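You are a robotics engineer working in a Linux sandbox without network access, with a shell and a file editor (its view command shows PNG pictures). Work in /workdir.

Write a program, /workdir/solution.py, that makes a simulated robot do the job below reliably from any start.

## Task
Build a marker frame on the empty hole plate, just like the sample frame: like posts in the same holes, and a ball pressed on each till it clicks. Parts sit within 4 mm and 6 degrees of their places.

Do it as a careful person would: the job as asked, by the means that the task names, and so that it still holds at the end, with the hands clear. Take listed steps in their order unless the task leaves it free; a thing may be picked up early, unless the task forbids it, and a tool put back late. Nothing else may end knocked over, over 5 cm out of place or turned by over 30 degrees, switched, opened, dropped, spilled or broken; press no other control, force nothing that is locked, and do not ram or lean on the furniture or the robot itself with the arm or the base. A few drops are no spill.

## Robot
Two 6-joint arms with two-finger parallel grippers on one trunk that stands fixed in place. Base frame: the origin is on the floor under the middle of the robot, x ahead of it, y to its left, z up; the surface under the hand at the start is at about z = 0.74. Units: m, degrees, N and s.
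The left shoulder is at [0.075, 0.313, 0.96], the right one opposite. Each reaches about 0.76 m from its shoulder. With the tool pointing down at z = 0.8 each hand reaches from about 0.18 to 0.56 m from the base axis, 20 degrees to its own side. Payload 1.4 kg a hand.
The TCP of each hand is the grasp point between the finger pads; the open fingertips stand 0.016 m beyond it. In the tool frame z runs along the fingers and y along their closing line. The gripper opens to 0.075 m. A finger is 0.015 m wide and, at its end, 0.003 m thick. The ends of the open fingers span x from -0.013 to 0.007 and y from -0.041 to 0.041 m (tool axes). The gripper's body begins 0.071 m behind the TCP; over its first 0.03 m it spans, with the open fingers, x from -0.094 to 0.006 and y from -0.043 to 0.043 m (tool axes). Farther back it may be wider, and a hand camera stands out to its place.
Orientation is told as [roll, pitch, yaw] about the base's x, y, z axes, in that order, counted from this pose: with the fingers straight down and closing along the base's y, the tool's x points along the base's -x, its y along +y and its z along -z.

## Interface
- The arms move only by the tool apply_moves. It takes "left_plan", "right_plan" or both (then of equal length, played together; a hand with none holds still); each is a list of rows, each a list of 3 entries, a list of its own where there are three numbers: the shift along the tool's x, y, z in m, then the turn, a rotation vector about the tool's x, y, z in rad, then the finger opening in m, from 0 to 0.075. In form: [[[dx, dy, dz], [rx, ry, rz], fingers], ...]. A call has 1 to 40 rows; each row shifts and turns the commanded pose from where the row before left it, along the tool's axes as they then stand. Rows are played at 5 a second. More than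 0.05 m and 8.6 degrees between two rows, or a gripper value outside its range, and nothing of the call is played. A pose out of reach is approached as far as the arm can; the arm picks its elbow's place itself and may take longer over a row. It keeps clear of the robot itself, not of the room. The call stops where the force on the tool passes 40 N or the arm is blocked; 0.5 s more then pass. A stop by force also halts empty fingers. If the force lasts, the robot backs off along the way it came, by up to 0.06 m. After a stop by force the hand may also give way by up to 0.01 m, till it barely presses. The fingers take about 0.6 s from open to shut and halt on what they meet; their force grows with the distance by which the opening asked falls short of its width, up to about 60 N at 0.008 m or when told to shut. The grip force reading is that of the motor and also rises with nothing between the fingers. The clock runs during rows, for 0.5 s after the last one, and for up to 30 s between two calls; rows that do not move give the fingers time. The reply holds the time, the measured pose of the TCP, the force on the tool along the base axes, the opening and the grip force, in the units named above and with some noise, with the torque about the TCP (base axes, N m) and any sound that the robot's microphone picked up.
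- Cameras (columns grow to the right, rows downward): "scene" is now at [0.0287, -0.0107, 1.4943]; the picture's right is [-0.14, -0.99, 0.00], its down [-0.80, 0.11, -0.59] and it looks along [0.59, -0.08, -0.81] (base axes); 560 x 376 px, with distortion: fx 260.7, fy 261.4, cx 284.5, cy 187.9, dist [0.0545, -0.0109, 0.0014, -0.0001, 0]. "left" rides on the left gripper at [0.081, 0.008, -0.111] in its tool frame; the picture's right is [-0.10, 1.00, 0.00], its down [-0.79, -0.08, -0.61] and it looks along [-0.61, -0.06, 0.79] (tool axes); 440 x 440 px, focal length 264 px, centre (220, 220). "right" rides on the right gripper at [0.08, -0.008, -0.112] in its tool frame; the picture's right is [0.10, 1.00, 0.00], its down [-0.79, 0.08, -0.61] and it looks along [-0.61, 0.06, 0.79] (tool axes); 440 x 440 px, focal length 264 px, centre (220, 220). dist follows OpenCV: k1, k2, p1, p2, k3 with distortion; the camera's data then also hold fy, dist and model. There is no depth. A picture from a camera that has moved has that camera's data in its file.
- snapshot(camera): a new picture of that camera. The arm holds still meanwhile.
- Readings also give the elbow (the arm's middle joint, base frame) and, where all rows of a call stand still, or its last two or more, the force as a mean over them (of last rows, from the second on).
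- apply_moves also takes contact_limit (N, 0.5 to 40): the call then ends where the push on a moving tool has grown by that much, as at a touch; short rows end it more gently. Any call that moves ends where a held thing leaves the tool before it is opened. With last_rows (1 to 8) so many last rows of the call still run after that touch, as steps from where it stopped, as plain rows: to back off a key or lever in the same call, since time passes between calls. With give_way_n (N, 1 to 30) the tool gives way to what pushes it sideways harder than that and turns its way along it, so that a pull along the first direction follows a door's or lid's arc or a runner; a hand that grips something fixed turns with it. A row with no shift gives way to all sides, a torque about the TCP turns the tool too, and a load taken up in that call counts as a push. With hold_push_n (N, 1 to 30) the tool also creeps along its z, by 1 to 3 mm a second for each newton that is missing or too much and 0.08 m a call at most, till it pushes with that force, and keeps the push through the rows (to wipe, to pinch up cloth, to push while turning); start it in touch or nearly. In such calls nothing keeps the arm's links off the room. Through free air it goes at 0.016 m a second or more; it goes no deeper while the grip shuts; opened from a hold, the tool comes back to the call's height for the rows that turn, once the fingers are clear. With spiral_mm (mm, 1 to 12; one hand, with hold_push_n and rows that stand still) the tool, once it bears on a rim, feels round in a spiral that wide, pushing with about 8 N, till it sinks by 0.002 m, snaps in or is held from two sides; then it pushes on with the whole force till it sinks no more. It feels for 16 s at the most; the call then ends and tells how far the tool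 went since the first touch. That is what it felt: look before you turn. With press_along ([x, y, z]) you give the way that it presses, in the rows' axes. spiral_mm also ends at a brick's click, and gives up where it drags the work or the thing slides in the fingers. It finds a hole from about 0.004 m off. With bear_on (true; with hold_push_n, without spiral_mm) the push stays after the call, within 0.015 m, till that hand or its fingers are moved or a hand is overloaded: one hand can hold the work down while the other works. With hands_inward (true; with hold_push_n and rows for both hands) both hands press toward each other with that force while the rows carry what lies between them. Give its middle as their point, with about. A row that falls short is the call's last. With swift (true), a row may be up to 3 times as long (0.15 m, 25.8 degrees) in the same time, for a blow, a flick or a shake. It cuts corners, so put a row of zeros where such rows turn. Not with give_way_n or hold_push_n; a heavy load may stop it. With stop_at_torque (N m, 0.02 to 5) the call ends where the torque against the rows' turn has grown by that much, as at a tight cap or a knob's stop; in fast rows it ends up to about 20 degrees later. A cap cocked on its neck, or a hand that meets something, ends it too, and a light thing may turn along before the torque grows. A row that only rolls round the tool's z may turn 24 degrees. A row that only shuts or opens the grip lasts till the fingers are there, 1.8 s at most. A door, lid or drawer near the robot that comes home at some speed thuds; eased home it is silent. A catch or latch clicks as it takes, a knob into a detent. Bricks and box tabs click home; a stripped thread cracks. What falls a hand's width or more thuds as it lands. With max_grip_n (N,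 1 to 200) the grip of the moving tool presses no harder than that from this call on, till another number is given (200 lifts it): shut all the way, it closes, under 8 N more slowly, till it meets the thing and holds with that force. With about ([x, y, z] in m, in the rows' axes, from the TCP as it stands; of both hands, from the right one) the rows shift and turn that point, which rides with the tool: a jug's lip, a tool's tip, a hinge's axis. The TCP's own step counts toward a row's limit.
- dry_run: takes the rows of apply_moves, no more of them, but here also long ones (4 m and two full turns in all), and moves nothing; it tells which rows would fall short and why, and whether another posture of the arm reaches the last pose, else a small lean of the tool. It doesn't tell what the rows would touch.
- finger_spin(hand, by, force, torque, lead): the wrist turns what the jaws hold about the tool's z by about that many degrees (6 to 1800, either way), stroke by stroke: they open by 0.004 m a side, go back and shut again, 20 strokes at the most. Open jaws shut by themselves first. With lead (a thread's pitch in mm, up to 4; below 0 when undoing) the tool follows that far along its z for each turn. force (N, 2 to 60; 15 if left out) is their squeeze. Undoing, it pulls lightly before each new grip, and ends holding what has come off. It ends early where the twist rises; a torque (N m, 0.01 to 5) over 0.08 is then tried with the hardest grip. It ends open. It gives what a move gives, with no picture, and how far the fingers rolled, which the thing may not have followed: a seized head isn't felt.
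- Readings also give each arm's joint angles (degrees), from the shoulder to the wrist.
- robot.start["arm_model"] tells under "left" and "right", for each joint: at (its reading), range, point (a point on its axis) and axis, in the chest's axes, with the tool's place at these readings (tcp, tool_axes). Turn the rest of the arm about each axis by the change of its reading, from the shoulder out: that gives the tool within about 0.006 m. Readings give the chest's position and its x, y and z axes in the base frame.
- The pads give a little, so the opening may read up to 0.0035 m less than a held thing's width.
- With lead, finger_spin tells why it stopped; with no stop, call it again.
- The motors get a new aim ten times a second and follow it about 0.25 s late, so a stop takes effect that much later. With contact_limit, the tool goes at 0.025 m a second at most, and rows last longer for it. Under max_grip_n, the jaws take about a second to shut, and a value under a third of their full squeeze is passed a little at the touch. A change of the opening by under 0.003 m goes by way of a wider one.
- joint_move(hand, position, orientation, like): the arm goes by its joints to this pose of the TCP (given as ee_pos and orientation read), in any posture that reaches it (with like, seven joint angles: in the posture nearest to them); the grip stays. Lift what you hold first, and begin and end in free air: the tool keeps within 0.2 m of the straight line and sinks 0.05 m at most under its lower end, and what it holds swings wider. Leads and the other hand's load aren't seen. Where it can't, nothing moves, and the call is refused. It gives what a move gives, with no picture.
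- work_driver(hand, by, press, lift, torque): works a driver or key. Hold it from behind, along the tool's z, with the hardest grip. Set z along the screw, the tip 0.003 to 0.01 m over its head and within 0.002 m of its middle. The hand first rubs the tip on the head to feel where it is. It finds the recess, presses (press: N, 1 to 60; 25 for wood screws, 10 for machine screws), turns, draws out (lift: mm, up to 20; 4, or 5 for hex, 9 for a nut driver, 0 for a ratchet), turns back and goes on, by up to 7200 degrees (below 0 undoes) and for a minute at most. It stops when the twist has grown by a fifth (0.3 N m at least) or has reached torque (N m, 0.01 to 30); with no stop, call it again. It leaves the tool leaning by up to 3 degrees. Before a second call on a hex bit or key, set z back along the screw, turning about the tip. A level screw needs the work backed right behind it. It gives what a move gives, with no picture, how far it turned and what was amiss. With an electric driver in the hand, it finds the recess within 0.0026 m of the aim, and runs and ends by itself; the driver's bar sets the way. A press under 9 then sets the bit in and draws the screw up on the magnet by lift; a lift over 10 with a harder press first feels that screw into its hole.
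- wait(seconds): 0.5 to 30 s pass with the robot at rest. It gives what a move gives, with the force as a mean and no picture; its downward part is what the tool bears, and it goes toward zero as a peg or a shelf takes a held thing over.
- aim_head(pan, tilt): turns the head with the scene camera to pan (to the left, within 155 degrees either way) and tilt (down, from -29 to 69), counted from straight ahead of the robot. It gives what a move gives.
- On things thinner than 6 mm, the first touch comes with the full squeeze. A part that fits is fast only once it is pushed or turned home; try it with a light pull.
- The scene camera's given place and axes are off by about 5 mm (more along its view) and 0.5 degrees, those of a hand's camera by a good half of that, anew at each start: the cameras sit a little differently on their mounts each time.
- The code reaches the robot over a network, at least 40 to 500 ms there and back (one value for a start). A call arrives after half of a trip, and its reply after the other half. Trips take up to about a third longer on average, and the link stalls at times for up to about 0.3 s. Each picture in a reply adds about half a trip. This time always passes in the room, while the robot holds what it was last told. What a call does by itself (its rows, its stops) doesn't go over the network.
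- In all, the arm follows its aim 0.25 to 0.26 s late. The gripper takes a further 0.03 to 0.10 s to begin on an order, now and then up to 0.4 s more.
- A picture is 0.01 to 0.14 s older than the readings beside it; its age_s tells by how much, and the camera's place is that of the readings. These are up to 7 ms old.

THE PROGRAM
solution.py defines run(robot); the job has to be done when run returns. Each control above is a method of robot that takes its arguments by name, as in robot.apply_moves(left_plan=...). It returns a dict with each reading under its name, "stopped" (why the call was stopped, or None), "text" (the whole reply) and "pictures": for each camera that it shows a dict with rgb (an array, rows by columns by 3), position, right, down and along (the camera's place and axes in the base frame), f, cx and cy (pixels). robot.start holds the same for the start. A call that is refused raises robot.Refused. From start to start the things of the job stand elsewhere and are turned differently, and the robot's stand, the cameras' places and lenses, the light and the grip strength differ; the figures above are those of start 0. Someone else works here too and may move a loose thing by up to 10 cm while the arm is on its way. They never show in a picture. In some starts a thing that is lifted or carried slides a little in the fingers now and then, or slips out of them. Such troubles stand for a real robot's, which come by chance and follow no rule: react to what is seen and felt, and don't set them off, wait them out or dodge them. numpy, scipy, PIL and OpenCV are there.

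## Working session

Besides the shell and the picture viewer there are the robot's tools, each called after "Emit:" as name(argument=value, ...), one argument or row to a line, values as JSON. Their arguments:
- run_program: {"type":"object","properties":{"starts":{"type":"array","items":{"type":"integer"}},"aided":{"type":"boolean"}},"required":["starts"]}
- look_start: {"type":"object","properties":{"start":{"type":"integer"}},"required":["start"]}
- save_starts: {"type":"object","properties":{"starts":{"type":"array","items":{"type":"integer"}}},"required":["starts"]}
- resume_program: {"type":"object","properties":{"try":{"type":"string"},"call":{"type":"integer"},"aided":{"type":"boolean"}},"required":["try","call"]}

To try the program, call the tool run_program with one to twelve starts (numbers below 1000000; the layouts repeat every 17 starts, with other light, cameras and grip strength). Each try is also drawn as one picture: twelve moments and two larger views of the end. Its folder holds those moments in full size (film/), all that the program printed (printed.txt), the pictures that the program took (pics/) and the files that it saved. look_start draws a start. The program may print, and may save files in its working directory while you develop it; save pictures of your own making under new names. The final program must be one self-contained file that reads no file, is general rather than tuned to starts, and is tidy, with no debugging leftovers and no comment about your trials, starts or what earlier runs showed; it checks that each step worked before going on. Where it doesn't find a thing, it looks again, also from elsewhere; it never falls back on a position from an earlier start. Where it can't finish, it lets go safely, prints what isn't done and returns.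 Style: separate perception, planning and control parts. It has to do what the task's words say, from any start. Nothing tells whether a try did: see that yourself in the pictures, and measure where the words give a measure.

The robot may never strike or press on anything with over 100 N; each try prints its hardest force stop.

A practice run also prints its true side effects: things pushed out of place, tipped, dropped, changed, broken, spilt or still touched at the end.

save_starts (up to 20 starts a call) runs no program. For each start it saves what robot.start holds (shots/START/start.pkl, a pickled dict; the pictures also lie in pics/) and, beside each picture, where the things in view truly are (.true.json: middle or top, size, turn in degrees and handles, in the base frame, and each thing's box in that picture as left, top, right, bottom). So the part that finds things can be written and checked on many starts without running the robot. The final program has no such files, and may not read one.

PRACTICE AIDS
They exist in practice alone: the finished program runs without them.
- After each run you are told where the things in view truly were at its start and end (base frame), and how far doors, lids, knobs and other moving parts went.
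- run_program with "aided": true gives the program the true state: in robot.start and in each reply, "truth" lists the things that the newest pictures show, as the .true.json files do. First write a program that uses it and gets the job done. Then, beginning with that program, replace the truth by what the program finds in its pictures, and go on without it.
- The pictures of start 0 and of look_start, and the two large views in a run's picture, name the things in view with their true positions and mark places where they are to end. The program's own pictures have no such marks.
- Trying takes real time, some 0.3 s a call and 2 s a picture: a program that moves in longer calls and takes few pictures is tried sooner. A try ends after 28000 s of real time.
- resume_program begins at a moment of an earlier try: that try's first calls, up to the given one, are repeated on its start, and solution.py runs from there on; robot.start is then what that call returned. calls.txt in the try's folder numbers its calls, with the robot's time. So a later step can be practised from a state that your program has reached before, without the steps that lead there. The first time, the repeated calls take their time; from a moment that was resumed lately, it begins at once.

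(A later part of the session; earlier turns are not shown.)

```bash
cd /workdir; ls; ls dev src; wc -l src/*.py; ls runs | tail -20
```

```text
dev
pics
runs
shots
solution.py
src
start0
dev:
__pycache__
aims.py
ball4.pkl
build.sh
cal.pkl
cal_extract.py
cal_fit.py
cal_fit2.py
col.py
dbg.py
e1.py
e2.py
e3.py
e4.py
e5.py
ed.py
ev_013_start0.pkl
ev_013_start8.pkl
exp1.py
exp2.py
exp3.py
final.py
final_solution.py
fitfk.py
harvest.py
jumps.py
kin.py
main.py
mont.py
n.sh
pnp0.py
r1.py
r10.py
r11.py
r12.py
r13.py
r14.py
r15.py
r16.py
r17.py
r18.py
r2.py
r3.py
r4.py
r5.py
r6.py
r7.py
r8.py
r9.py
reach.py
replay.py
rings0.py
rp.py
sheet.py
shot.py
src_v1
src_v2
src_v3
stiff.py
stub_main.py
t_ball.py
t_ball2.py
t_ball3.py
t_ball4.py
t_ball5.py
t_ball6.py
t_cal.py
t_choice.py
t_col.py
t_dry.py
t_dry2.py
t_hold.py
t_misc.py
t_plan.py
t_sample.py
t_scene.py
t_share.py
t_size.py
t_sv.py
t_table.py
tips.py
tr.py
txt.py
undef.py
v
wrap.py

src:
p0_head.py
p1_kin.py
p2_see.py
p3_plan.py
p3b_choice.py
p4_ctrl.py
p5_job.py
   255 src/p0_head.py
   141 src/p1_kin.py
   809 src/p2_see.py
   326 src/p3_plan.py
   184 src/p3b_choice.py
   215 src/p4_ctrl.py
   609 src/p5_job.py
  2539 total
019_start18
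019_start20
019_start21
019_start22
019_start23
019_start24
019_start25
019_start26
019_start27
019_start29
019_start32
020_start0
021_start18
021_start20
021_start21
021_start23
021_start24
021_start27
021_start31
021_start32
```

```bash
cd /workdir; cat src/p0_head.py src/p1_kin.py
```

```text
"""Build a marker frame on the empty hole plate, like the sample frame.

The head camera tells roughly where things are.  The hand cameras measure them
exactly; the white rings of the plate also show how far each hand truly is
from where its motors say.  Every part is then picked, measured in the fingers,
lined up over its hole or stud and pressed home, and the result is looked at.

Sections: geometry, things, kinematics, perception, planning, control, the job.
Lengths are in metres and angles in radians.
"""
from dataclasses import dataclass, field, replace
from functools import cached_property, lru_cache, partial

import cv2
import numpy as np
from scipy.optimize import least_squares, linear_sum_assignment
from scipy.spatial.transform import Rotation

# =============================================================================
# Geometry
# =============================================================================

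MM = 0.001
DEG = np.pi / 180
UP = np.array([0.0, 0.0, 1.0])
X, Y, Z = range(3)


def score_of(scored):
    return scored[0]


def norm(v):
    return np.linalg.norm(v, axis=-1)


def unit(v):
    return v / np.maximum(norm(v), 1e-12)[..., None]


def dot(a, b):
    return np.sum(a * b, axis=-1)


def ramp(value, low, high):
    """0 at low, 1 at high, level beyond them."""
    return np.clip((value - low) / (high - low), 0, 1)


def angle_between(a, b):
    return np.arccos(np.clip(dot(unit(a), unit(b)), -1, 1))


def heading(angle):
    """Level unit vectors at these angles from the x axis."""
    angle = np.asarray(angle, float)
    return np.stack([np.cos(angle), np.sin(angle), np.zeros_like(angle)], -1)


def turn(vector):
    return Rotation.from_rotvec(vector).as_matrix()


def turn_vector(matrix):
    return Rotation.from_matrix(matrix).as_rotvec()


def turn_about(axis, angle):
    """Rotation matrices about one coordinate axis, for any array of angles."""
    angle = np.asarray(angle, float)
    j, k = (axis + 1) % 3, (axis + 2) % 3
    matrix = np.zeros(angle.shape + (3, 3))
    matrix[..., axis, axis] = 1
    matrix[..., j, j] = matrix[..., k, k] = np.cos(angle)
    matrix[..., k, j] = np.sin(angle)
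    matrix[..., j, k] = -np.sin(angle)
    return matrix


def turn_between(a, b):
    """The smallest rotation that takes direction a to direction b."""
    return turn(unit(np.cross(a, b)) * angle_between(a, b))


def across(axis):
    """Two unit vectors at right angles to the axis and to each other."""
    one = unit(np.cross([0.0, 1.0, 0.0] if abs(axis[Y]) < 0.9 else UP, axis))
    return one, np.cross(axis, one)


def grid_of(*ranges):
    """All combinations of the given values, one to a row."""
    return np.stack(np.meshgrid(*ranges, indexing="ij"), -1).reshape(-1, len(ranges))


def spread(reach, step):
    count = int(round(reach / step))
    return np.arange(-count, count + 1) * step


@dataclass(frozen=True)
class Pose:
    """A rigid placement, or an array of them."""
    rot: np.ndarray
    pos: np.ndarray

    def __matmul__(self, other):
        return Pose(self.rot @ other.rot, self.place(other.pos))

    def __getitem__(self, index):
        return Pose(self.rot[index], self.pos[index])

    def place(self, points):
        return self.pos + np.einsum("...ij,...j->...i", self.rot, points)

    def place_all(self, points):
        """Every point under every pose."""
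        return self.pos[..., None, :] + points @ np.swapaxes(self.rot, -1, -2)

    def inverse(self):
        back = np.swapaxes(self.rot, -1, -2)
        return Pose(back, -np.einsum("...ij,...j->...i", back, self.pos))

    def shifted(self, shift):
        pos = self.pos + shift
        return Pose(np.broadcast_to(self.rot, pos.shape + (3,)), pos)

    def turned(self, rot, about):
        return Pose(rot @ self.rot, about + rot @ (self.pos - about))

    @property
    def yaw(self):
        return np.arctan2(self.rot[..., Y, X], self.rot[..., X, X])


def level_pose(x, y, z, yaw):
    return Pose(turn_about(Z, yaw), np.stack(np.broadcast_arrays(x, y, z), -1).astype(float))


# =============================================================================
# Things
# =============================================================================

TABLE_Z = 0.74
PLATE_Z = TABLE_Z + 20 * MM
WORK_AREA = np.array([[0.21, -0.53], [0.93, 0.53]])

# The plate's frame lies on its top, amid the holes, x along the lettered side.
HOLES = np.array([[(i - 1.5) * 0.05, (j - 1) * 0.05, 0] for j in range(3) for i in range(4)])
HOLE_NAMES = [letter + digit for digit in "123" for letter in "ABCD"]
RING_RADIUS = 7.28 * MM
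PLATE_MIDDLE = np.array([-5, -4, 0]) * MM
PLATE_HALF = np.array([101, 76]) * MM
CORNER_MARK = np.array([-96.5, -72, 0]) * MM
HOLDER_HALF = np.array([64, 47]) * MM
HOLDER_NESTS = grid_of([-42, 0, 42], [-25, 25], [0]) * MM
PEG_HOLDER_Z, HOLE_HOLDER_Z = TABLE_Z + 12 * MM, TABLE_Z + 20 * MM

STUD_LENGTH = 9 * MM
SOCKET_RADIUS = 7 * MM


@dataclass(frozen=True)
class Kind:
    """A sort of part.  Its origin is a post's shoulder or a ball's middle."""
    name: str
    colour: str
    radius: float
    body: float      # length of the coloured body above the origin
    below: float     # from the origin down to the foot's or socket's end
    stroke: float    # how far it travels from first entering to being home

    @property
    def above(self):
        return self.body + STUD_LENGTH if self.body else self.radius


BALL = Kind("ball", "pale", 12 * MM, 0.0, 20 * MM, STUD_LENGTH)
POSTS = tuple(Kind(name + " post", colour, 6.5 * MM, body * MM, 15 * MM, 15 * MM)
              for name, colour, body in
              (("short", "red", 26), ("medium", "yellow", 44), ("long", "blue", 62)))

# The ways in which a ball may rest: on its socket, on sphere and socket, or on the sphere alone.
LYING_BALL_TILT = 73 * DEG
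BALL_TILTS = np.r_[0, np.repeat([LYING_BALL_TILT, *np.array([90, 105, 120, 135, 150, 170]) * DEG], 60)]
BALL_AXES = (heading(np.arange(len(BALL_TILTS)) * 6 * DEG) * np.sin(BALL_TILTS)[:, None]
             + UP * np.cos(BALL_TILTS)[:, None])


@dataclass(frozen=True, eq=False)
class Part:
    kind: Kind
    origin: np.ndarray
    axis: np.ndarray = field(default_factory=UP.copy)
    votes: np.ndarray = 0.0    # of a ball: what the looks so far say for each of BALL_AXES

    def at(self, height):
        return self.origin + height * self.axis

    def moved(self, pose):
        return Part(self.kind, pose.place(self.origin), pose.rot @ self.axis)

    @property
    def middle(self):
        return self.at(self.kind.body / 2)

    @property
    def tip(self):
        """The end that goes first into the hole or onto the stud."""
        return self.at(-self.kind.below)

    @property
    def tilt(self):
        return angle_between(self.axis, UP)

    @property
    def upright(self):
        return self.tilt < 20 * DEG


def seated(kind, plate, hole, post_kind=None):
    """A part as it sits when home: a post in the hole, or a ball on that post."""
    height = post_kind.body + BALL.below if kind is BALL else 0.0
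    return Part(kind, HOLES[hole] + height * UP).moved(plate)


def covers(pose, half, points, margin=0.0):
    """Whether points lie over the rectangle of this half size about the pose."""
    local = pose.inverse().place(points)
    return np.all(np.abs(local[..., :2]) < half + margin, axis=-1)


def plate_middle(plate):
    return Pose(plate.rot, plate.place(PLATE_MIDDLE))


# The fingers in the tool frame: wedges with one edge along z.
FINGER_TIP = np.array([4.5, 1.5, 16.0]) * MM   # y counts from the inner face
FINGER_NEAR_X = 7 * MM
FINGER_Z = np.array([-70, -48, -6, 8, 16]) * MM
FINGER_FAR_X = np.array([-76, -54, -17, -7, 1]) * MM
FINGER_THICKNESS = np.array([24, 22.5, 6.5, 4, 3]) * MM
FULL_OPENING = 75 * MM


def inside_hand(points, opening, margin):
    """Whether points of the tool frame lie in the fingers or the gripper's body."""
    x, y, z = points[..., X], np.abs(points[..., Y]) - opening / 2, points[..., Z]
    finger = ((z < FINGER_Z[-1] + margin) & (y > -margin)
              & (y < np.interp(z, FINGER_Z, FINGER_THICKNESS) + margin)
              & (x > np.interp(z, FINGER_Z, FINGER_FAR_X) - margin))
    body = (z < -58 * MM) & (np.abs(points[..., Y]) < max(opening / 2 + 28 * MM, 48 * MM))
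    return (finger | body) & (x < FINGER_NEAR_X + margin) & (x > -0.1)


# =============================================================================
# Kinematics
# =============================================================================

SIDES = {"left": 1, "right": -1}
TOOL_DOWN = np.diag([-1.0, 1.0, -1.0])
SHOULDER = np.array([0.06, 0.3, 0.96])
SHOULDER_OFFSET, UPPER_ARM, WRIST = 0.02, 0.264, 0.0742
FOREARM, FOREARM_BEND = np.hypot(0.245, 0.06), np.arctan2(0.06, 0.245)
WRIST_TO_TCP = np.array([0.044, 0.0, 0.1661])
JOINT_RANGE = np.array([[-100, -15, 34, -80, 12, -110], [110, 100, 166, 82, 168, 110]]) * DEG


def tool_rotation(tilt, yaw):
    """Fingers closing level, leaning by tilt so that they point along yaw."""
    return turn_about(Z, yaw) @ turn_about(Y, -np.asarray(tilt)) @ TOOL_DOWN


def shoulder_of(side):
    return SHOULDER * [1, side, 1]


def bearing(side, point):
    """Direction of a point as seen from the shoulder."""
    offset = point - shoulder_of(side)
    return np.arctan2(offset[..., Y], offset[..., X])


def forward(q, side):
    """Tool pose for joint angles (the wrist's yaw reads 90 degrees when straight)."""
    upper = q[..., 1]
    fore = upper + q[..., 2] - FOREARM_BEND
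    pitch = q[..., 1:4].sum(-1)
    out = (SHOULDER_OFFSET + UPPER_ARM * np.sin(upper) + FOREARM * np.sin(fore)
           + WRIST * np.sin(pitch))
    high = UPPER_ARM * np.cos(upper) + FOREARM * np.cos(fore) + WRIST * np.cos(pitch)
    swing = -side * q[..., 0]
    rot = (turn_about(Z, swing) @ turn_about(Y, pitch)
           @ turn_about(X, -side * (q[..., 4] - np.pi / 2)) @ turn_about(Z, -side * q[..., 5]))
    wrist = shoulder_of(side) + heading(swing) * out[..., None] + UP * high[..., None]
    return Pose(rot, wrist + rot @ WRIST_TO_TCP)


def inverse(pose, side):
    """Joint angles for tool poses; NaN where the arm is too short."""
    wrist = pose.pos - pose.rot @ WRIST_TO_TCP - shoulder_of(side)
    swing = np.arctan2(wrist[..., Y], wrist[..., X])
    rot = turn_about(Z, -swing) @ pose.rot
    pitch = np.arctan2(rot[..., X, Z], rot[..., Z, Z]) % (2 * np.pi)
    yaw = np.arcsin(np.clip(-rot[..., Y, Z], -1, 1))
    roll = np.arctan2(rot[..., Y, X], rot[..., Y, Y])
    out = norm(wrist[..., :2]) - SHOULDER_OFFSET - WRIST * np.sin(pitch)
    high = wrist[..., Z] - WRIST * np.cos(pitch)
    cosine = (out ** 2 + high ** 2 - UPPER_ARM ** 2 - FOREARM ** 2) / (2 * UPPER_ARM * FOREARM)
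    bend = np.arccos(np.where(np.abs(cosine) <= 1, cosine, np.nan))
    upper = np.arctan2(out, high) - np.arctan2(FOREARM * np.sin(bend),
                                               UPPER_ARM + FOREARM * np.cos(bend))
    elbow = bend + FOREARM_BEND
    return np.stack([-side * swing, upper, elbow, pitch - upper - elbow,
                     np.pi / 2 - side * yaw, -side * roll], -1)


def in_range(q, slack=0.0):
    return np.all((q > JOINT_RANGE[0] - slack) & (q < JOINT_RANGE[1] + slack), axis=-1)


def jacobian(q, side, point):
    """How a point of the tool frame moves, and the tool turns, with each joint."""
    step = 1e-5
    here, there = forward(q, side), forward(q + step * np.eye(6), side)
    return np.vstack([(there.place(point) - here.place(point)).T,
                      turn_vector(there.rot @ here.rot.T).T]) / step


def blend(q, joint_doubt, pose, turn_doubt, side):
    """The joint angles that agree best with rough ones and with a reading of the tool's pose."""
    here = forward(q, side)
    doubt = np.repeat([0.08 * MM, turn_doubt], 3)
    slopes = jacobian(q, side, np.zeros(3)) / doubt[:, None]
    miss = np.concatenate([pose.pos - here.pos, turn_vector(pose.rot @ here.rot.T)]) / doubt
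    return q + np.linalg.solve(slopes.T @ slopes + np.eye(6) / joint_doubt ** 2, slopes.T @ miss)


def weight_torques(q):
    """Rough torques (N m) of the arm's own weight on its six joints."""
    upper = np.sin(q[..., 1])
    fore = np.sin(q[..., 1] + q[..., 2] - FOREARM_BEND)
    pitch, yaw = q[..., 1:4].sum(-1), q[..., 4] - np.pi / 2
    wrist = np.sin(pitch) * (0.87 + 0.62 * np.cos(yaw))
    elbow = wrist + 4.9 * fore
    none = np.zeros_like(upper)
    return np.stack([none, elbow + 8.3 * upper, elbow, wrist,
                     0.62 * np.cos(pitch) * np.sin(yaw), none], -1)


def sliding_lag(q):
    """How far the aims lie ahead of joints that slide back, and of joints that slide forth."""
    load = np.abs(weight_torques(q)) * [0, 1, 0, 0, 0, 0]
    return (([0.6, 0.6, 1.4, 1.35, 1.1, 0.9] + 0.14 * load) * DEG,
            ([0.6, 0.5, 0.85, 1.45, 1.05, 0.85] + 0.11 * load) * DEG)


@dataclass(frozen=True)
class ArmModel:
    """How the true tool pose follows from what the motors read."""
    side: int
    values: np.ndarray

    # Joint zeros, sag per N m, the shoulder's shift and lean, the tool's shift and turn.
    SPREAD = np.concatenate([np.array([0.6, 0.6, 0.5, 2.2, 1.8, 2.0]) * DEG,
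                             np.array([0.04, 0.08, 0.25, 0.25]) * DEG,
                             np.array([7, 4, 2.5]) * MM, np.array([0.4, 0.4]) * DEG,
                             np.full(3, 1.0 * MM), np.full(3, 0.25 * DEG)])

    @classmethod
    def typical(cls, side):
        values = np.zeros(len(cls.SPREAD))
        values[6:10] = np.array([0.02, 0.07, 0.35, 0.3]) * DEG
        values[13:15] = np.array([0.4 * side, -0.7]) * DEG
        return cls(side, values)

    @cached_property
    def mount(self):
        rot, shoulder = turn([*self.values[13:15], 0]), shoulder_of(self.side)
        return Pose(rot, shoulder - rot @ shoulder + self.values[10:13])

    @cached_property
    def flange(self):
        return Pose(turn(self.values[18:21]), self.values[15:18])

    def joint_errors(self, q):
        return self.values[:6] + weight_torques(q) * np.r_[0, self.values[6:10], 0]

    def pose(self, q):
        return self.mount @ forward(q + self.joint_errors(q), self.side) @ self.flange

    def joints(self, pose):
        true = inverse(self.mount.inverse() @ pose @ self.flange.inverse(), self.side)
        return true - self.joint_errors(true - self.joint_errors(true))
```

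```bash
cd /workdir; cat src/p4_ctrl.py
```

```text
# =============================================================================
# Control
# =============================================================================

class Setback(Exception):
    """A step did not work; the job has to look again and go on from there."""


JOINTS = np.arange(6)
SHOULDER_JOINT, WRIST_PITCH, WRIST_YAW = 1, 3, 4
STIFFNESS = np.array([80.0, 80.0, 80.0, 10.0, 10.0, 10.0])
PAD_GIVE = 1.7 * MM


class Arm:
    """One arm with its gripper and camera.  Poses given to it are true ones.

    Its joints are soft and stick.  Long moves therefore lead each joint by its
    friction, and fine ones are made of short pulses; both learn as they go.
    """

    def __init__(self, robot, name, calibration):
        self.robot, self.name, self.side = robot, name, SIDES[name]
        self.calibration = calibration
        self.friction = np.ones(6)
        self.stiction = np.array([[0, 0.15, 0, 0.35, 0.3, 0],          # going back
                                  [0, 0.4, 0, 0.35, 0.3, 0]]) * DEG      # going forth
        self.opening, self.clicked = FULL_OPENING, False
        self.held = self.errand = None    # the part in the fingers (tool frame), and its slot
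        self._read(robot.start)
        self.aim, self.aim_known = forward(self.q, self.side), False
        self.picture = robot.start["pictures"][name]
        self.table = table_colour(self.picture["rgb"])
        self.given_camera = self.camera = forward(self.q, self.side).inverse() @ camera_pose(self.picture)

    @property
    def model(self):
        return self.calibration.models[self.side]

    @property
    def pose(self):
        return self.model.pose(self.q)

    def _read(self, reply):
        rot = Rotation.from_euler("xyz", reply[self.name + "_orientation"], degrees=True).as_matrix()
        pose = Pose(rot @ TOOL_DOWN, np.array(reply[self.name + "_ee_pos"]))
        angles = np.delete(reply[self.name + "_joint angles"], 2) * DEG
        self.q = blend(angles, 0.04 * DEG, pose, 0.04 * DEG, self.side)
        self.width = reply[self.name + "_opening"]
        self.force = np.array(reply[self.name + "_force"])  # dbg
        self.clicked |= "snap" in (reply.get("heard") or "")
        self.reply = reply

    def look(self):
        self.picture = self.robot.snapshot(camera=self.name)["pictures"][self.name]
        return self.view()

    def view(self):
        """The last picture, placed by what is now known of the arm."""
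        return View(self.picture, self.pose @ self.camera, self.table, self.pose, self.width)

    def holds(self, part):
        """Whether the fingers are as far apart as a part of the tool frame asks."""
        endwise = abs(part.axis[Y]) > 0.6
        return -2.5 * MM < self.width + PAD_GIVE - 2 * part.kind.radius < (11 if endwise else 2.5) * MM

    def anchor(self):
        """Make the commanded pose known again by commanding one outright."""
        pose = forward(self.lead(self.q), self.side)
        angles = Rotation.from_matrix(pose.rot @ TOOL_DOWN).as_euler("xyz", degrees=True)
        try:
            self._read(self.robot.joint_move(hand=self.name, position=pose.pos.tolist(),
                                             orientation=angles.tolist(),
                                             like=self.reply[self.name + "_joint angles"]))
        except self.robot.Refused as refusal:
            print(f"the {self.name} arm goes on from its last aim: {refusal}")
        else:
            self.aim, self.aim_known = pose, True

    def play(self, aims, opening=None):
        """Command these joint angles, one row each.  Returns whether all were played."""
        if not self.aim_known:
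            self.anchor()
        self.opening = self.opening if opening is None else opening
        rows, poses, last = [], [], self.aim
        for aim in np.clip(aims, JOINT_RANGE[0] - 7 * DEG, JOINT_RANGE[1] + 5 * DEG):
            goal = forward(aim, self.side)
            size = max(norm(goal.pos - last.pos) / (49 * MM), norm(turn_vector(last.rot.T @ goal.rot)) / (8.5 * DEG))
            for left in range(int(size) + 1, 0, -1):
                shift = np.round((goal.pos - last.pos) @ last.rot / left, 4)
                swing = np.round(turn_vector(last.rot.T @ goal.rot) / left, 4)
                last = last @ Pose(turn(swing), shift)
                rows.append([shift.tolist(), swing.tolist(), float(self.opening)])
                poses.append(last)
        for first in range(0, len(rows), 40):
            self._read(self.robot.apply_moves(**{self.name + "_plan": rows[first:first + 40]}))
            self.aim = poses[:first + 40][-1]
            if self.reply["stopped"] or "out of reach" in self.reply["text"]:
                self.aim, self.aim_known = forward(self.q, self.side), False
                note(self, "STOPPED", self.reply["stopped"], self.reply["text"][:200].replace("\n", " "))  # dbg
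                return False
        return True

    def lead(self, q, way=0):
        """The aims with which joints at q go back (-1), rest (0) or go forth (1)."""
        back, forth = sliding_lag(q)
        return q + (forth - back) / 2 + way * self.friction * (forth + back) / 2

    def follow(self, path, opening=None, learn=True):
        """Move through these joint angles."""
        steps = np.diff(np.vstack([self.q, path]), axis=0)
        way = np.clip(steps / (0.08 * DEG), -1, 1)
        aims = self.lead(path, way)
        if not self.play(np.vstack([aims, aims[-1], aims[-1], self.lead(path[-1])]), opening):
            raise Setback(f"the {self.name} arm was stopped: {self.reply['stopped'] or 'out of reach'}")
        if learn and np.any(np.abs(path[-1] - self.q) > np.array([1, 1, 1.5, 2, 2, 2]) * DEG):
            note(self, "OFF", (path[-1] - self.q) / DEG)  # dbg
            self.aim_known = False
        elif learn and len(path) > 3:
            sure = np.abs(way[-3:].mean(0)) > 0.99
            self.friction += 0.2 * sure * np.clip((path[-1] - self.q) / (aims[-1] - path[-1] + 1e-9), -0.4, 0.4)

    def go_straight(self, pose, opening=None, step=12 * MM, learn=True):
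        path = self.model.joints(straight(self.pose, pose, step))
        if not in_range(path, 6 * DEG).all():
            raise Setback(f"the {self.name} arm does not reach")
        self.follow(path, opening, learn)

    def rise(self, height, step=12 * MM):
        """Go straight up, as far as the arm reaches."""
        path = self.model.joints(straight(self.pose, self.pose.shifted(height * UP), step))
        path = path[np.logical_and.accumulate(in_range(path, 8 * DEG))]
        if len(path):
            self.follow(path, learn=False)

    def travel(self, pose, blocks, opening=None):
        points = hand_points(self.opening if self.held is None else 2 * self.held.kind.radius)
        if self.held is not None:
            points = np.vstack([points, part_points(self.held)])
        path = route(self.model, self.pose, pose, blocks, points)
        if path is None:
            raise Setback(f"the {self.name} arm finds no way")
        self.follow(path, opening)

    def nudge(self, change, pulse, rows, learn=True):
        """Shift some joints a little, by a pulse past their friction that lasts so many rows."""
        start, way = self.q, np.sign(change)
        going = (way > 0).astype(int), JOINTS
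        push = self.lead(start, way) + way * (self.stiction[going] + pulse)
        self.play([self.lead(start)] + [push] * rows + [self.lead(start + change)])
        if learn and np.any((way == 0) & (np.abs(self.q - start) > np.array([1, 1, 1.5, 3, 3, 3]) * 0.3 * DEG)):
            note(self, "CREEP", (self.q - start) / DEG)  # dbg
            self.aim_known = False
        elif learn:
            short = pulse * (1 - (self.q - start) / (change + 1e-9))
            self.stiction[going] += np.clip(0.5 * short, -0.3 * DEG, 0.3 * DEG)

    def course(self, point, place):
        """What takes a point of the tool to a place, by shoulder and wrist alone.

        Returns the joints' changes and the way that the point goes with each.
        """
        slopes = jacobian(self.q, self.side, point)[:3]
        used = [SHOULDER_JOINT, WRIST_PITCH, WRIST_YAW]
        change = np.zeros(6)
        change[used] = np.linalg.solve(slopes[:, used], place - self.pose.place(point))
        return change, change * norm(slopes.T)

    def dip(self, point, way, learn=True):
        """Swing the arm from the shoulder, so that a point of the tool goes this far down."""
        lever = norm(jacobian(self.q, self.side, point)[:3, SHOULDER_JOINT])
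        change = (JOINTS == SHOULDER_JOINT) * way / lever
        self.nudge(change, np.abs(change) / 0.9, 3, learn)

    def steer(self, point, place, heights, tolerance):
        """Bring a point of the tool to where a dip, between the two heights long, ends at place.

        Returns whether it was there already.
        """
        for attempt in range(4):
            change, ways = self.course(point, place)
            height = ways[SHOULDER_JOINT]
            astray = (np.abs(ways) > tolerance) & (JOINTS != SHOULDER_JOINT)
            note(self, "steer", ways[[1, 3, 4]] / MM)  # dbg
            if not heights[0] < height < heights[1] + 8 * MM * astray.any():
                self.dip(point, height - np.mean(heights))
            elif astray.any():
                change = np.clip(change, -2 * DEG, 2 * DEG) * astray
                self.nudge(change, 2.3 * DEG * np.abs(change / DEG) ** 0.75, 1)
            else:
                return attempt == 0
        return False

    def rest(self, opening=None):
        """Stay where the arm is, without pushing."""
        self.play([self.lead(self.q)] * 2, opening)

    def push(self, point, force):
        """Bear for a moment with this force at a point of the tool."""
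        give = jacobian(self.q, self.side, point)[:3].T @ force / STIFFNESS
        aim = self.lead(self.q, np.clip(give / (0.3 * DEG), -1, 1) * (STIFFNESS > 20)) + give
        self.play([self.q + 0.6 * (aim - self.q), aim, aim, aim])

    def drag(self, shift):
        """Pull what the fingers hold along the table, making up for the joints' give."""
        most = np.array([5, 3, 3, 14, 10, 5]) * DEG
        end = self.pose.shifted(shift - 1 * MM * UP)
        aim = self.lead(self.q)
        for goal in [*self.model.joints(straight(self.pose, end, 4 * MM)), self.model.joints(end)]:
            aim = goal + np.clip(aim - self.q, -most, most) - 0.3 * (goal - self.q)
            self.play([aim, aim])
            note(self, "drag", (self.pose.pos - end.pos) / MM, (aim - self.q) / DEG, self.force)  # dbg
        self.rest()
```

```bash
cd /workdir; head -c 29000 src/p5_job.py
```

```text
# =============================================================================
# The job: keeping track of the table
# =============================================================================

HEAD_AIMS = ((0, 55), (15, 60), (-15, 60), (0, 45))


def same_place(first, second, shift, swing):
    return (norm(first.pos - second.pos) < shift
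            and norm(turn_vector(first.rot @ second.rot.T)) < swing)


def same_part(first, second, shift):
    return first.kind is second.kind and norm((first.middle - second.middle)[:2]) < shift


class Scout:
    """Looks with the head and the hands, and keeps the layout up to date."""

    def __init__(self, robot):
        self.robot = robot
        self.calibration = Calibration()
        self.arms = {side: Arm(robot, name, self.calibration) for name, side in SIDES.items()}
        self.head_shift = np.zeros(3)
        self.layout, self.prepared = None, False
        self.studied = []    # loose parts as a hand's camera has seen them
        self.ghosts = []     # what the head takes for parts, though a hand's camera saw none

    def update(self, **changes):
        self.layout = replace(self.layout, **changes)

    def park(self, arm):
        arm.travel(park_pose(arm.side), [TABLE, ROBOT_BODY] if self.layout is None else self.layout.blocks())
        arm.anchor()

    def head_view(self):
        picture = self.robot.snapshot(camera="scene")["pictures"]["scene"]
        return View(picture, camera_pose(picture).shifted(self.head_shift), table_colour(picture["rgb"]))

    def read_task(self):
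        """Find the empty plate and the sample, and read the sample until two looks agree."""
        earlier = []
        for pan, tilt in HEAD_AIMS:
            self.robot.aim_head(pan=pan, tilt=tilt)
            for _ in range(2):
                view = self.head_view()
                plates = sorted(((plate, read_pattern(view, plate)) for plate in find_plates(view)),
                                key=lambda found: len(found[1]))
                if len(plates) < 2 or not plates[1][1]:
                    continue
                (plate, _), (model, pattern) = plates
                if pattern in earlier:
                    slots = tuple(Slot(kind, hole, post) for hole, post in pattern.items() for kind in (post, BALL))
                    self.layout = Layout(Block(*find_table(view)), plate, model, slots)
                    self.calibration.place_plate(plate)
                    return
                earlier.append(pattern)
        raise Setback("the plate and the sample frame were not both found")

    def survey(self):
        """Take stock with the head camera.  Returns the plate as it shows there, or None."""
        view = self.head_view()
        found, seen = find_plates(view), [None, None]
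        gaps = np.array([[norm(new.pos - old.pos) for new in found] for old in self.layout.plates])
        for old, new in zip(*linear_sum_assignment(gaps)):
            if gaps[old, new] < 0.15:
                seen[old] = found[new]
        plate, model = (new or old for new, old in zip(seen, self.layout.plates))
        holders = find_holders(view)
        holders += [old for old in self.layout.holders if all(norm(old.pos - new.pos) > 0.1 for new in holders)]
        self.update(plate=plate, sample=model, holders=tuple(holders[:2]), clutter=tuple(find_bulky_things(view)))
        self.note_loose(self.studied + [part for part in self.loose_parts(view)
                                        if not any(same_part(part, ghost, 6 * MM) for ghost in self.ghosts)])
        note(None, "survey", len(found), *self.layout.loose)  # dbg
        self.update(plate=self.calibration.plate)
        return seen[0]

    def follow_plate(self):
        """Survey, and start afresh from there if the plate has been moved.  Returns whether it has."""
        seen = self.survey()
        if seen is None or same_place(seen, self.layout.plate, 7 * MM, 4 * DEG):
            return False
        note(None, "PLATE MOVED", (seen.pos - self.layout.plate.pos) / MM, (seen.yaw - self.layout.plate.yaw) / DEG)  # dbg
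        self.calibration.place_plate(seen, 5 * MM)
        self.update(plate=self.calibration.plate)
        return True

    def loose_parts(self, view):
        layout = self.layout
        parts = find_loose_parts(view, layout.support, layout.mounted(), layout.plates, layout.clutter)
        return [part for part in parts if layout.on_table(part)]

    def note_loose(self, parts):
        """Keep these as the loose parts; of two at one place, the first."""
        kept = []
        for part in parts:
            if not any(same_part(part, other, 16 * MM) for other in kept):
                kept.append(part)
        self.update(loose=tuple(kept))

    def replace_part(self, old, new):
        """Forget a loose part, or learn of one, or both."""
        self.studied = [part for part in (new, *self.studied) if part is not None and part is not old]
        self.note_loose(self.studied + [part for part in self.layout.loose if part is not old])

    def find_camera(self, arm):
        """Find how the hand's camera sits on its mount, from where it sees the fingertips."""
        shifts = []
        for yaw in (0, -20, -35, 15, -50):
            pose = Pose(tool_rotation(0.0, arm.side * yaw * DEG), np.array([0.3, 0.38 * arm.side, 0.9]))
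            arm.travel(pose, self.layout.blocks(), FULL_OPENING)
            arm.look()
            arm.table = table_colour(arm.picture["rgb"])
            shift = camera_shift(arm.view())
            note(arm, "shift", None if shift is None else shift / MM)  # dbg
            if shift is not None:
                if any(norm(shift - other) < 1 * MM for other in shifts):
                    shifts = [shift]
                    break
                shifts.append(shift)
        if shifts:
            arm.camera = arm.given_camera.shifted(np.median(shifts, axis=0))

    def sight_plate(self, arm, least_rings, rough=False, learn=True):
        """Look at the plate and learn from it.  Returns it as this arm now sees it, or None.

        A rough look is one of an arm that is hardly calibrated yet.
        """
        view, expected = arm.look(), self.layout.plate
        reach = (20 * MM + 0.15 * norm(view.eye - expected.pos)) if rough else 15 * MM
        sight = None if rough else track_plate(view, expected, least_rings)
        sight = sight or locate_plate(view, expected, max(least_rings, 4), reach)
        if sight is None:
            note(arm, "plate not seen")  # dbg
            return None
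        note(arm, "plate", sight.rings, (sight.pose.pos - self.calibration.plate.pos) / MM, turn_vector(sight.pose.rot @ self.calibration.plate.rot.T) / DEG)  # dbg
        if learn:
            self.calibration.learn(arm.side, arm.q, view.tool, sight)
            self.update(plate=self.calibration.plate)
        return arm.pose @ view.tool.inverse() @ sight.pose

    def tour(self, arm, count):
        """Take the arm through postures from which it sees the plate, stopping at each."""
        for q in viewing_postures(arm.model, self.layout.plate, self.layout.blocks(), count):
            arm.travel(arm.model.pose(q), self.layout.blocks())
            yield
        self.park(arm)

    def calibrate(self, arm):
        """Learn the arm's errors from the plate; returns whether it was seen often enough."""
        sights = 0
        for _ in self.tour(arm, 6):
            sights += self.sight_plate(arm, 6, rough=sights < 3) is not None
        return sights >= 4

    def prepare(self):
        """Read the task, then calibrate the arms on a plate that stays in its place meanwhile."""
        for arm in self.arms.values():
            self.park(arm)
        self.read_task()
        before = self.survey() or self.layout.plate
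        for arm in self.arms.values():
            self.find_camera(arm)
            self.park(arm)
        waiting = list(self.arms.values())
        for _ in range(3):
            waiting = [arm for arm in waiting if not self.calibrate(arm)]
            after = self.survey() or before
            if same_place(before, after, 5 * MM, 3 * DEG) and same_place(self.layout.plate, after, 30 * MM, 4 * DEG):
                self.head_shift += self.layout.plate.pos - after.pos
                after = self.layout.plate
                if not waiting:
                    break
            else:
                waiting = waiting or list(self.arms.values())
                self.calibration.place_plate(after)
                self.update(plate=after)
            before = after
        note(None, "head shift", self.head_shift / MM)  # dbg
        self.prepared = True

    def search(self):
        """Look for loose parts all over the table with the hands' cameras."""
        note(None, "SEARCH")  # dbg
        found = []
        for arm in self.arms.values():
            for pose in search_poses(arm.side):
                if in_range(arm.model.joints(pose)):
                    arm.travel(pose, self.layout.blocks(), FULL_OPENING)
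                    found += self.loose_parts(arm.look())
            self.park(arm)
        found.sort(key=lambda part: not part.upright)
        self.note_loose(self.studied + found)
        self.studied, self.ghosts = list(self.layout.loose), []
        self.follow_plate()

    def inspect(self):
        """Look at the frame from several sides, and note which parts are in their places.

        A ball that is there but has not clicked counts as a loose one.
        """
        covers_seen = []
        for arm in self.arms.values():
            for _ in self.tour(arm, 2):
                plate = self.sight_plate(arm, 3)
                if plate is not None:
                    covers_seen.append([colour_cover(arm.view(), slot.on(plate)) for slot in self.layout.slots])
        for slot, shares in zip(self.layout.slots, np.transpose(covers_seen)):
            shares, part = shares[~np.isnan(shares)], slot.on(self.layout.plate)
            note(None, "inspect", str(slot), shares)  # dbg
            if len(shares) and shares.max() < 0.3:
                self.update(filled=self.layout.filled - {slot})
            elif len(shares) and np.median(shares) > 0.55 and slot not in self.layout.filled:
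                if slot.kind is BALL:
                    self.replace_part(None, replace(part, origin=part.at(4 * MM)))
                else:
                    self.fill(slot)

    def fill(self, slot):
        self.update(filled=self.layout.filled | {slot})
        for part in self.layout.loose:
            if same_part(part, slot.on(self.layout.plate), 10 * MM):
                self.replace_part(part, None)


# =============================================================================
# The job: handling one part
# =============================================================================

PAD = np.array([0, 0, 8]) * MM


class Fitter:
    """Takes parts, and mounts them or puts them down, with one arm."""

    def __init__(self, arm, scout):
        self.arm, self.scout = arm, scout

    @property
    def layout(self):
        return self.scout.layout

    def study(self, move):
        """Look at the part from above the planned grip; returns the view and the part as it shows."""
        arm, layout = self.arm, self.layout
        arm.travel(move.stance.tool.shifted(LOOK_LIFT * UP), layout.blocks(), pick_opening(move.stance.grip) + 6 * MM)
        view = arm.look()
        found = study_part(view, move.part, layout.support, layout.mounted(), layout.plates)
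        if found is None or norm(found.middle - move.part.middle) > 12 * MM:
            self.scout.ghosts.append(move.part)
        if found is None or not layout.on_table(found):
            self.scout.replace_part(move.part, None)
            raise Setback(f"the {move.part.kind.name} is not where it was")
        self.scout.replace_part(move.part, found)
        return view, found

    def pick(self, move):
        """Take the part.  Returns False if it turns out to lie otherwise than was planned for."""
        arm, grip, kind = self.arm, move.stance.grip, move.part.kind
        far_view, found = self.study(move)
        if angle_between(found.axis, move.part.axis) > 20 * DEG or norm(found.middle - move.part.middle) > 12 * MM:
            return False

        goal = shifted_to(move.stance, found)
        arm.go_straight(goal.shifted(1 * MM * UP), pick_opening(grip))
        heights = (-2.5 * MM, 3 * MM) if found.upright else (-1 * MM, 2 * MM)
        self.scout.replace_part(found, None)
        for _ in range(4):
            view = arm.look()
            part, agreement = measure_resting(view, found)
            note(arm, "at", agreement, part, (pinpoint(far_view.eye, found.origin, view.eye, part.origin) - part.origin) / MM)  # dbg
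            if agreement < 0.35:
                raise Setback(f"the {kind.name} has moved")
            part = replace(part, origin=pinpoint(far_view.eye, found.origin, view.eye, part.origin))
            place = goal.place(PAD) + part.middle - found.middle
            if arm.steer(PAD, place, heights, np.array([0, 0, 0, 2, 1.1, 0]) * MM):
                break
        if kind is BALL:
            ball = settle_ball(view, part, found.votes, self.layout.support, self.layout.plates)
            if ball.upright != found.upright:
                self.scout.replace_part(None, ball)
                arm.rise(45 * MM)
                return False
            part = replace(part, axis=ball.axis)
        self.grasp(part)
        arm.errand = move.slot
        arm.rise(22 * MM, 6 * MM)
        return True

    def grasp(self, part):
        """Shut the fingers.  That squares a post, and brings a part to the middle between them."""
        arm, kind = self.arm, part.kind
        held = part.moved(arm.pose.inverse())
        note(arm, "gripping", held.origin / MM, held.axis)  # dbg
        held = Part(kind, held.origin * [1, 0, 1], unit(held.axis * [1, not part.upright and kind is BALL, 1]))
        arm.rest(0.0)
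        note(arm, "gripped")  # dbg
        if not arm.holds(held):
            raise Setback(f"the fingers missed the {kind.name}")
        spare = arm.width + PAD_GIVE - 2 * kind.radius
        if spare > 2.5 * MM:
            held = replace(held, origin=held.origin + [0, np.sign(held.axis[Y]) * spare / 2, 0])
        arm.held = held

    def measure_held(self, tip_height=None):
        """Refit the held part in the last picture, keeping its tip's depth unless its height is given.

        Returns whether the part showed.
        """
        arm = self.arm
        view, guess = arm.view(), arm.held.moved(arm.pose)
        if not arm.holds(arm.held):
            raise Setback(f"the {guess.kind.name} has slipped out")
        part = refit_held(view, guess)
        if part is None:
            return False
        ray = unit(part.tip - view.eye)
        if tip_height is None:
            tip = view.eye + ray * dot(guess.tip - view.eye, ray)
        else:
            tip = view.at_height(part.tip, tip_height)
        held = replace(guess, origin=guess.origin + tip - guess.tip).moved(arm.pose.inverse())
        note(arm, "held", (held.origin - arm.held.origin) / MM, "size cue z", (part.tip - tip)[Z] / MM, "view", angle_between(ray, -UP) / DEG)  # dbg
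        arm.held = held
        return True

    def sight_slot(self, slot, lowered=False):
        """Look at the slot and the held part; returns the part as it would sit there."""
        plate = self.scout.sight_plate(self.arm, 2, learn=not lowered)
        if not self.measure_held() and not lowered:
            raise Setback(f"the {slot.kind.name} has slipped")
        if slot.kind is BALL:
            post = find_post(self.arm.view(), slot.base.on(plate or self.layout.plate), (0.3 if plate else 2) * MM)
            if post is not None:
                return Part(BALL, post.at(slot.post.body + BALL.below))
            if not lowered:
                raise Setback(f"the {slot.base} does not show")
        if plate is None and not lowered:
            raise Setback("the plate is not where it was")
        return slot.on(plate or self.layout.plate)

    def offset(self, slot):
        """Look where the lowered part is, counted from its home."""
        home = self.sight_slot(slot, lowered=True).tip
        note(self.arm, "gap", (self.arm.pose.place(self.arm.held.tip) - home) / MM)  # dbg
        return self.arm.pose.place(self.arm.held.tip) - home

    def learn_length(self, slot, offset):
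        """The part has landed on the rim, and that shows how far it truly sticks out of the fingers."""
        miss = slot.kind.stroke - offset[Z]
        note_truth(self.arm, slot)  # dbg
        if abs(miss) < 8 * MM:
            self.measure_held(self.arm.pose.place(self.arm.held.tip)[Z] + miss)

    def line_up(self, slot):
        """Bring the held part's tip over the hole or stud; returns where it has to enter."""
        arm, stroke = self.arm, slot.kind.stroke
        target = self.sight_slot(slot)
        arm.go_straight(nearest_pose(arm.held, target, arm.pose).shifted((stroke + 8 * MM) * UP), step=6 * MM)
        for _ in range(8):
            mouth = self.sight_slot(slot).tip + stroke * UP
            if arm.steer(arm.held.tip, mouth, (3 * MM, 13 * MM), 0.8 * MM):
                break
        note_truth(arm, slot)  # dbg
        return mouth

    def enter(self, slot):
        """Line the held part up and lower it; returns whether it has gone in."""
        arm, kind = self.arm, slot.kind
        entered = kind.stroke - (1.7 * MM if kind is BALL else 3.5 * MM)
        mouth = self.line_up(slot)
        tip = arm.held.tip
        arm.dip(tip, arm.course(tip, mouth)[1][SHOULDER_JOINT] + 13 * MM, learn=False)
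        note(arm, "dipped", (arm.pose.place(tip) - mouth) / MM)  # dbg
        offset = self.offset(slot)
        if offset[Z] >= entered:
            arm.push(tip, -5 * UP)
            note(arm, "pushed", 5, (arm.pose.place(tip) - mouth) / MM)  # dbg
            offset = self.offset(slot)
        if arm.clicked:
            return True
        if offset[Z] >= entered:
            self.learn_length(slot, offset)
            return False
        if norm(offset[:2]) > 5 * MM or (kind is BALL and offset[Z] < -1.5 * MM):
            raise Setback(f"the {slot} has gone past its place")
        return True

    def click_home(self, slot):
        """Push a ball that is on its stud, harder and harder, till it clicks."""
        arm = self.arm
        start = arm.pose.place(arm.held.tip)
        for force in (9, 14, 18, 22, 26):
            if arm.clicked or norm(arm.pose.place(arm.held.tip) - start) > (8 + 0.5 * force) * MM:
                break
            arm.push(arm.held.tip, -force * UP)
            note(arm, "pushed", force, (arm.pose.place(arm.held.tip) - start) / MM)  # dbg
        return arm.clicked

    def press_home(self, slot):
        """Push an entered post down to its shoulder."""
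        arm, home = self.arm, slot.on(self.layout.plate).tip
        arm.go_straight(arm.pose.shifted((home - arm.pose.place(arm.held.tip)) * UP), step=4 * MM, learn=False)
        for force in (4, 9):
            arm.push(arm.held.tip, -force * UP)
            note(arm, "pushed", force, (arm.pose.place(arm.held.tip) - home) / MM)  # dbg
            offset = self.offset(slot)
            if offset[Z] < 2.5 * MM:
                return True
        self.learn_length(slot, offset)
        return False

    def mount(self, move):
        """Put the held part in its slot, and keep hold of it."""
        arm, slot = self.arm, move.slot
        arm.clicked = False
        stance = mount_stance(arm.model, move.stance.grip, slot, self.layout)
        if stance.cost >= IMPOSSIBLE:
            raise Setback(f"the {slot} is out of reach with this grip")
        goal = nearest_pose(arm.held, slot.on(self.layout.plate), stance.tool)
        arm.travel(goal.shifted((slot.kind.stroke + 24 * MM) * UP), self.layout.blocks())
        finish = self.click_home if slot.kind is BALL else self.press_home
        for _ in range(5):
            entered = self.enter(slot)
            if entered and finish(slot):
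                note_truth(arm, slot)  # dbg
                arm.rest()
                return
            arm.rest()
            arm.rise(slot.kind.stroke + 8 * MM if entered else 12 * MM, 6 * MM)
        raise Setback(f"the {slot} does not go on")

    def finish(self, pull):
        """Let go of the mounted part, after shifting the plate by it if a pull is given."""
        arm, scout = self.arm, self.scout
        tip, arm.held = arm.held.tip, None
        if pull is not None:
            arm.drag(pull)
            scout.calibration.place_plate(self.layout.plate.shifted(pull), 5 * MM, 5 * DEG)
            scout.update(plate=scout.calibration.plate)
            arm.push(tip, -4 * UP)
        self.let_go()

    def set_down(self):
        """Put the held part on a free spot of the table, from which it can go to a slot."""
        arm = self.arm
        stance = choose_spot(self.scout.calibration.models, arm.side, arm.held, self.layout, arm.errand)
        if stance is None:
            raise Setback(f"there is no spot for the {arm.held.kind.name}")
        part = arm.held.moved(stance.tool)
        note(arm, "SET DOWN", part, stance.cost)  # dbg
        arm.travel(stance.tool.shifted(20 * MM * UP), self.layout.blocks())
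        arm.look()
        self.measure_held()
        for depth in np.arange(4, 20, 5) * MM:
            goal = nearest_pose(arm.held, part, arm.pose).shifted(-depth * UP)
            arm.go_straight(goal, step=3 * MM, learn=False)
            note(arm, "down", (arm.pose.place(arm.held.origin) - part.origin) / MM)  # dbg
            if (arm.pose.pos - goal.pos)[Z] > 2 * MM:
                break
        self.scout.replace_part(None, part)

    def put_away(self):
        """Set down what is held, if anything is, and let go of it in any case."""
        if self.arm.held is not None:
            try:
                self.set_down()
            finally:
                self.let_go()

    def let_go(self):
        arm = self.arm
        arm.rest()
        arm.rest(arm.opening or min(arm.width + 22 * MM, FULL_OPENING))
        arm.held = None
        arm.rise(45 * MM)

    def back_off(self):
        """Get clear after a setback, keeping the part if the fingers still have it."""
        arm = self.arm
        if arm.held is not None and arm.holds(arm.held):
            arm.rest()
            arm.rise(40 * MM)
        elif norm(arm.pose.pos - park_pose(arm.side).pos) > 30 * MM:
            self.let_go()
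        else:
            arm.held = None


# =============================================================================
# The job: the whole frame
# =============================================================================

MOST_MOVES = 45
DOUBTFUL_COST = 65


class Job:
    def __init__(self, robot):
        self.scout = Scout(robot)
        self.failures = (Setback, robot.Refused)
        self.troubles = []
        self.searched = False    # the hands have searched the table since the last part went on
        self.doubtful = False    # a failed step may have changed the frame
        self.plate_home = None   # where the plate stood before it was first pulled

    def next_move(self):
        """Posts go first, then balls.  Where no part is found, the hands' cameras search."""
        for stage in (POSTS, [BALL]):
            while True:
                layout = self.scout.layout
                slots = [slot for slot in layout.missing
                         if slot.kind in stage and (slot.kind is not BALL or slot.base in layout.filled)]
                if not slots:
                    break
                pulled = 0.0 if self.plate_home is None else norm(layout.plate.pos - self.plate_home)
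                pull = choose_pull(layout, LONGEST_PULL - pulled) if stage is POSTS else None
                handles = [slot for slot in slots if pull is not None and pulls_straight(layout, slot, pull)]
                move = choose_move(self.scout.calibration.models, layout, handles or slots, self.troubles)
                if move is not None and (move.cost < DOUBTFUL_COST or self.searched):
                    return move, pull if handles else None
                if self.searched:
                    break
                self.searched = True
                self.scout.search()
        return None, None

    def deliver(self, fitter, move):
        """Mount the held part, a second time if the plate was moved; returns whether it is on."""
        arm = fitter.arm
        for _ in range(2):
            try:
                fitter.mount(move)
                return True
            except self.failures as setback:
                if arm.clicked and move.part.kind is BALL:
                    return True
                print(setback)
                fitter.back_off()
                self.scout.park(arm)
                if arm.held is None or not self.scout.follow_plate():
                    break
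        self.troubles.append(Trouble(move.slot.on(fitter.layout.plate).origin, arm.side, move.stance.grip))
        self.doubtful = True
        return False

    def carry_out(self, move, pull):
        scout = self.scout
        fitter = Fitter(scout.arms[move.side], scout)
        taken = False
        try:
            taken = fitter.pick(move)
        finally:
            if not taken:
                self.troubles.append(Trouble(move.part.origin, move.side, move.stance.grip))
        if taken and move.direct and self.deliver(fitter, move):
            scout.fill(move.slot)
            self.searched = False
            if pull is not None and self.plate_home is None:
                self.plate_home = scout.layout.plate.pos
            fitter.finish(pull)
        fitter.put_away()
        scout.park(fitter.arm)

    def free_hands(self):
        """Put down whatever is held, and take both hands away from the table."""
        for arm in self.scout.arms.values():
            fitter = Fitter(arm, self.scout)
            for step in (fitter.back_off, fitter.put_away, partial(self.scout.park, arm)):
                try:
                    step()
                except self.failures as setback:
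                    print(setback)

    def step(self):
        """Do what is next; returns whether there was anything to do."""
        scout = self.scout
        if not scout.prepared:
            scout.prepare()
        scout.follow_plate()
        move, pull = (None, None) if self.doubtful else self.next_move()
        if move is not None:
            note(None, "MOVE", move.side, move.part, str(move.slot), tilt_of(move.stance.grip) / DEG, move.cost, move.direct, pull)  # dbg
            self.carry_out(move, pull)
            return True
        filled, doubtful, self.doubtful = scout.layout.filled, self.doubtful, False
        scout.inspect()
        return doubtful or scout.layout.filled != filled

    def work(self):
        for _ in range(MOST_MOVES):
            try:
                if not self.step():
                    return
            except self.failures as setback:
                print(setback)
                self.free_hands()


def run(robot):
    job = Job(robot)
    job.work()
    layout = job.scout.layout
    if layout is None:
        print("Not done: the whole frame.")
    elif layout.missing:
        print("Not done: " + ", ".join(map(str, layout.missing)) + ".")
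    else:
        print("The frame is complete.")
```

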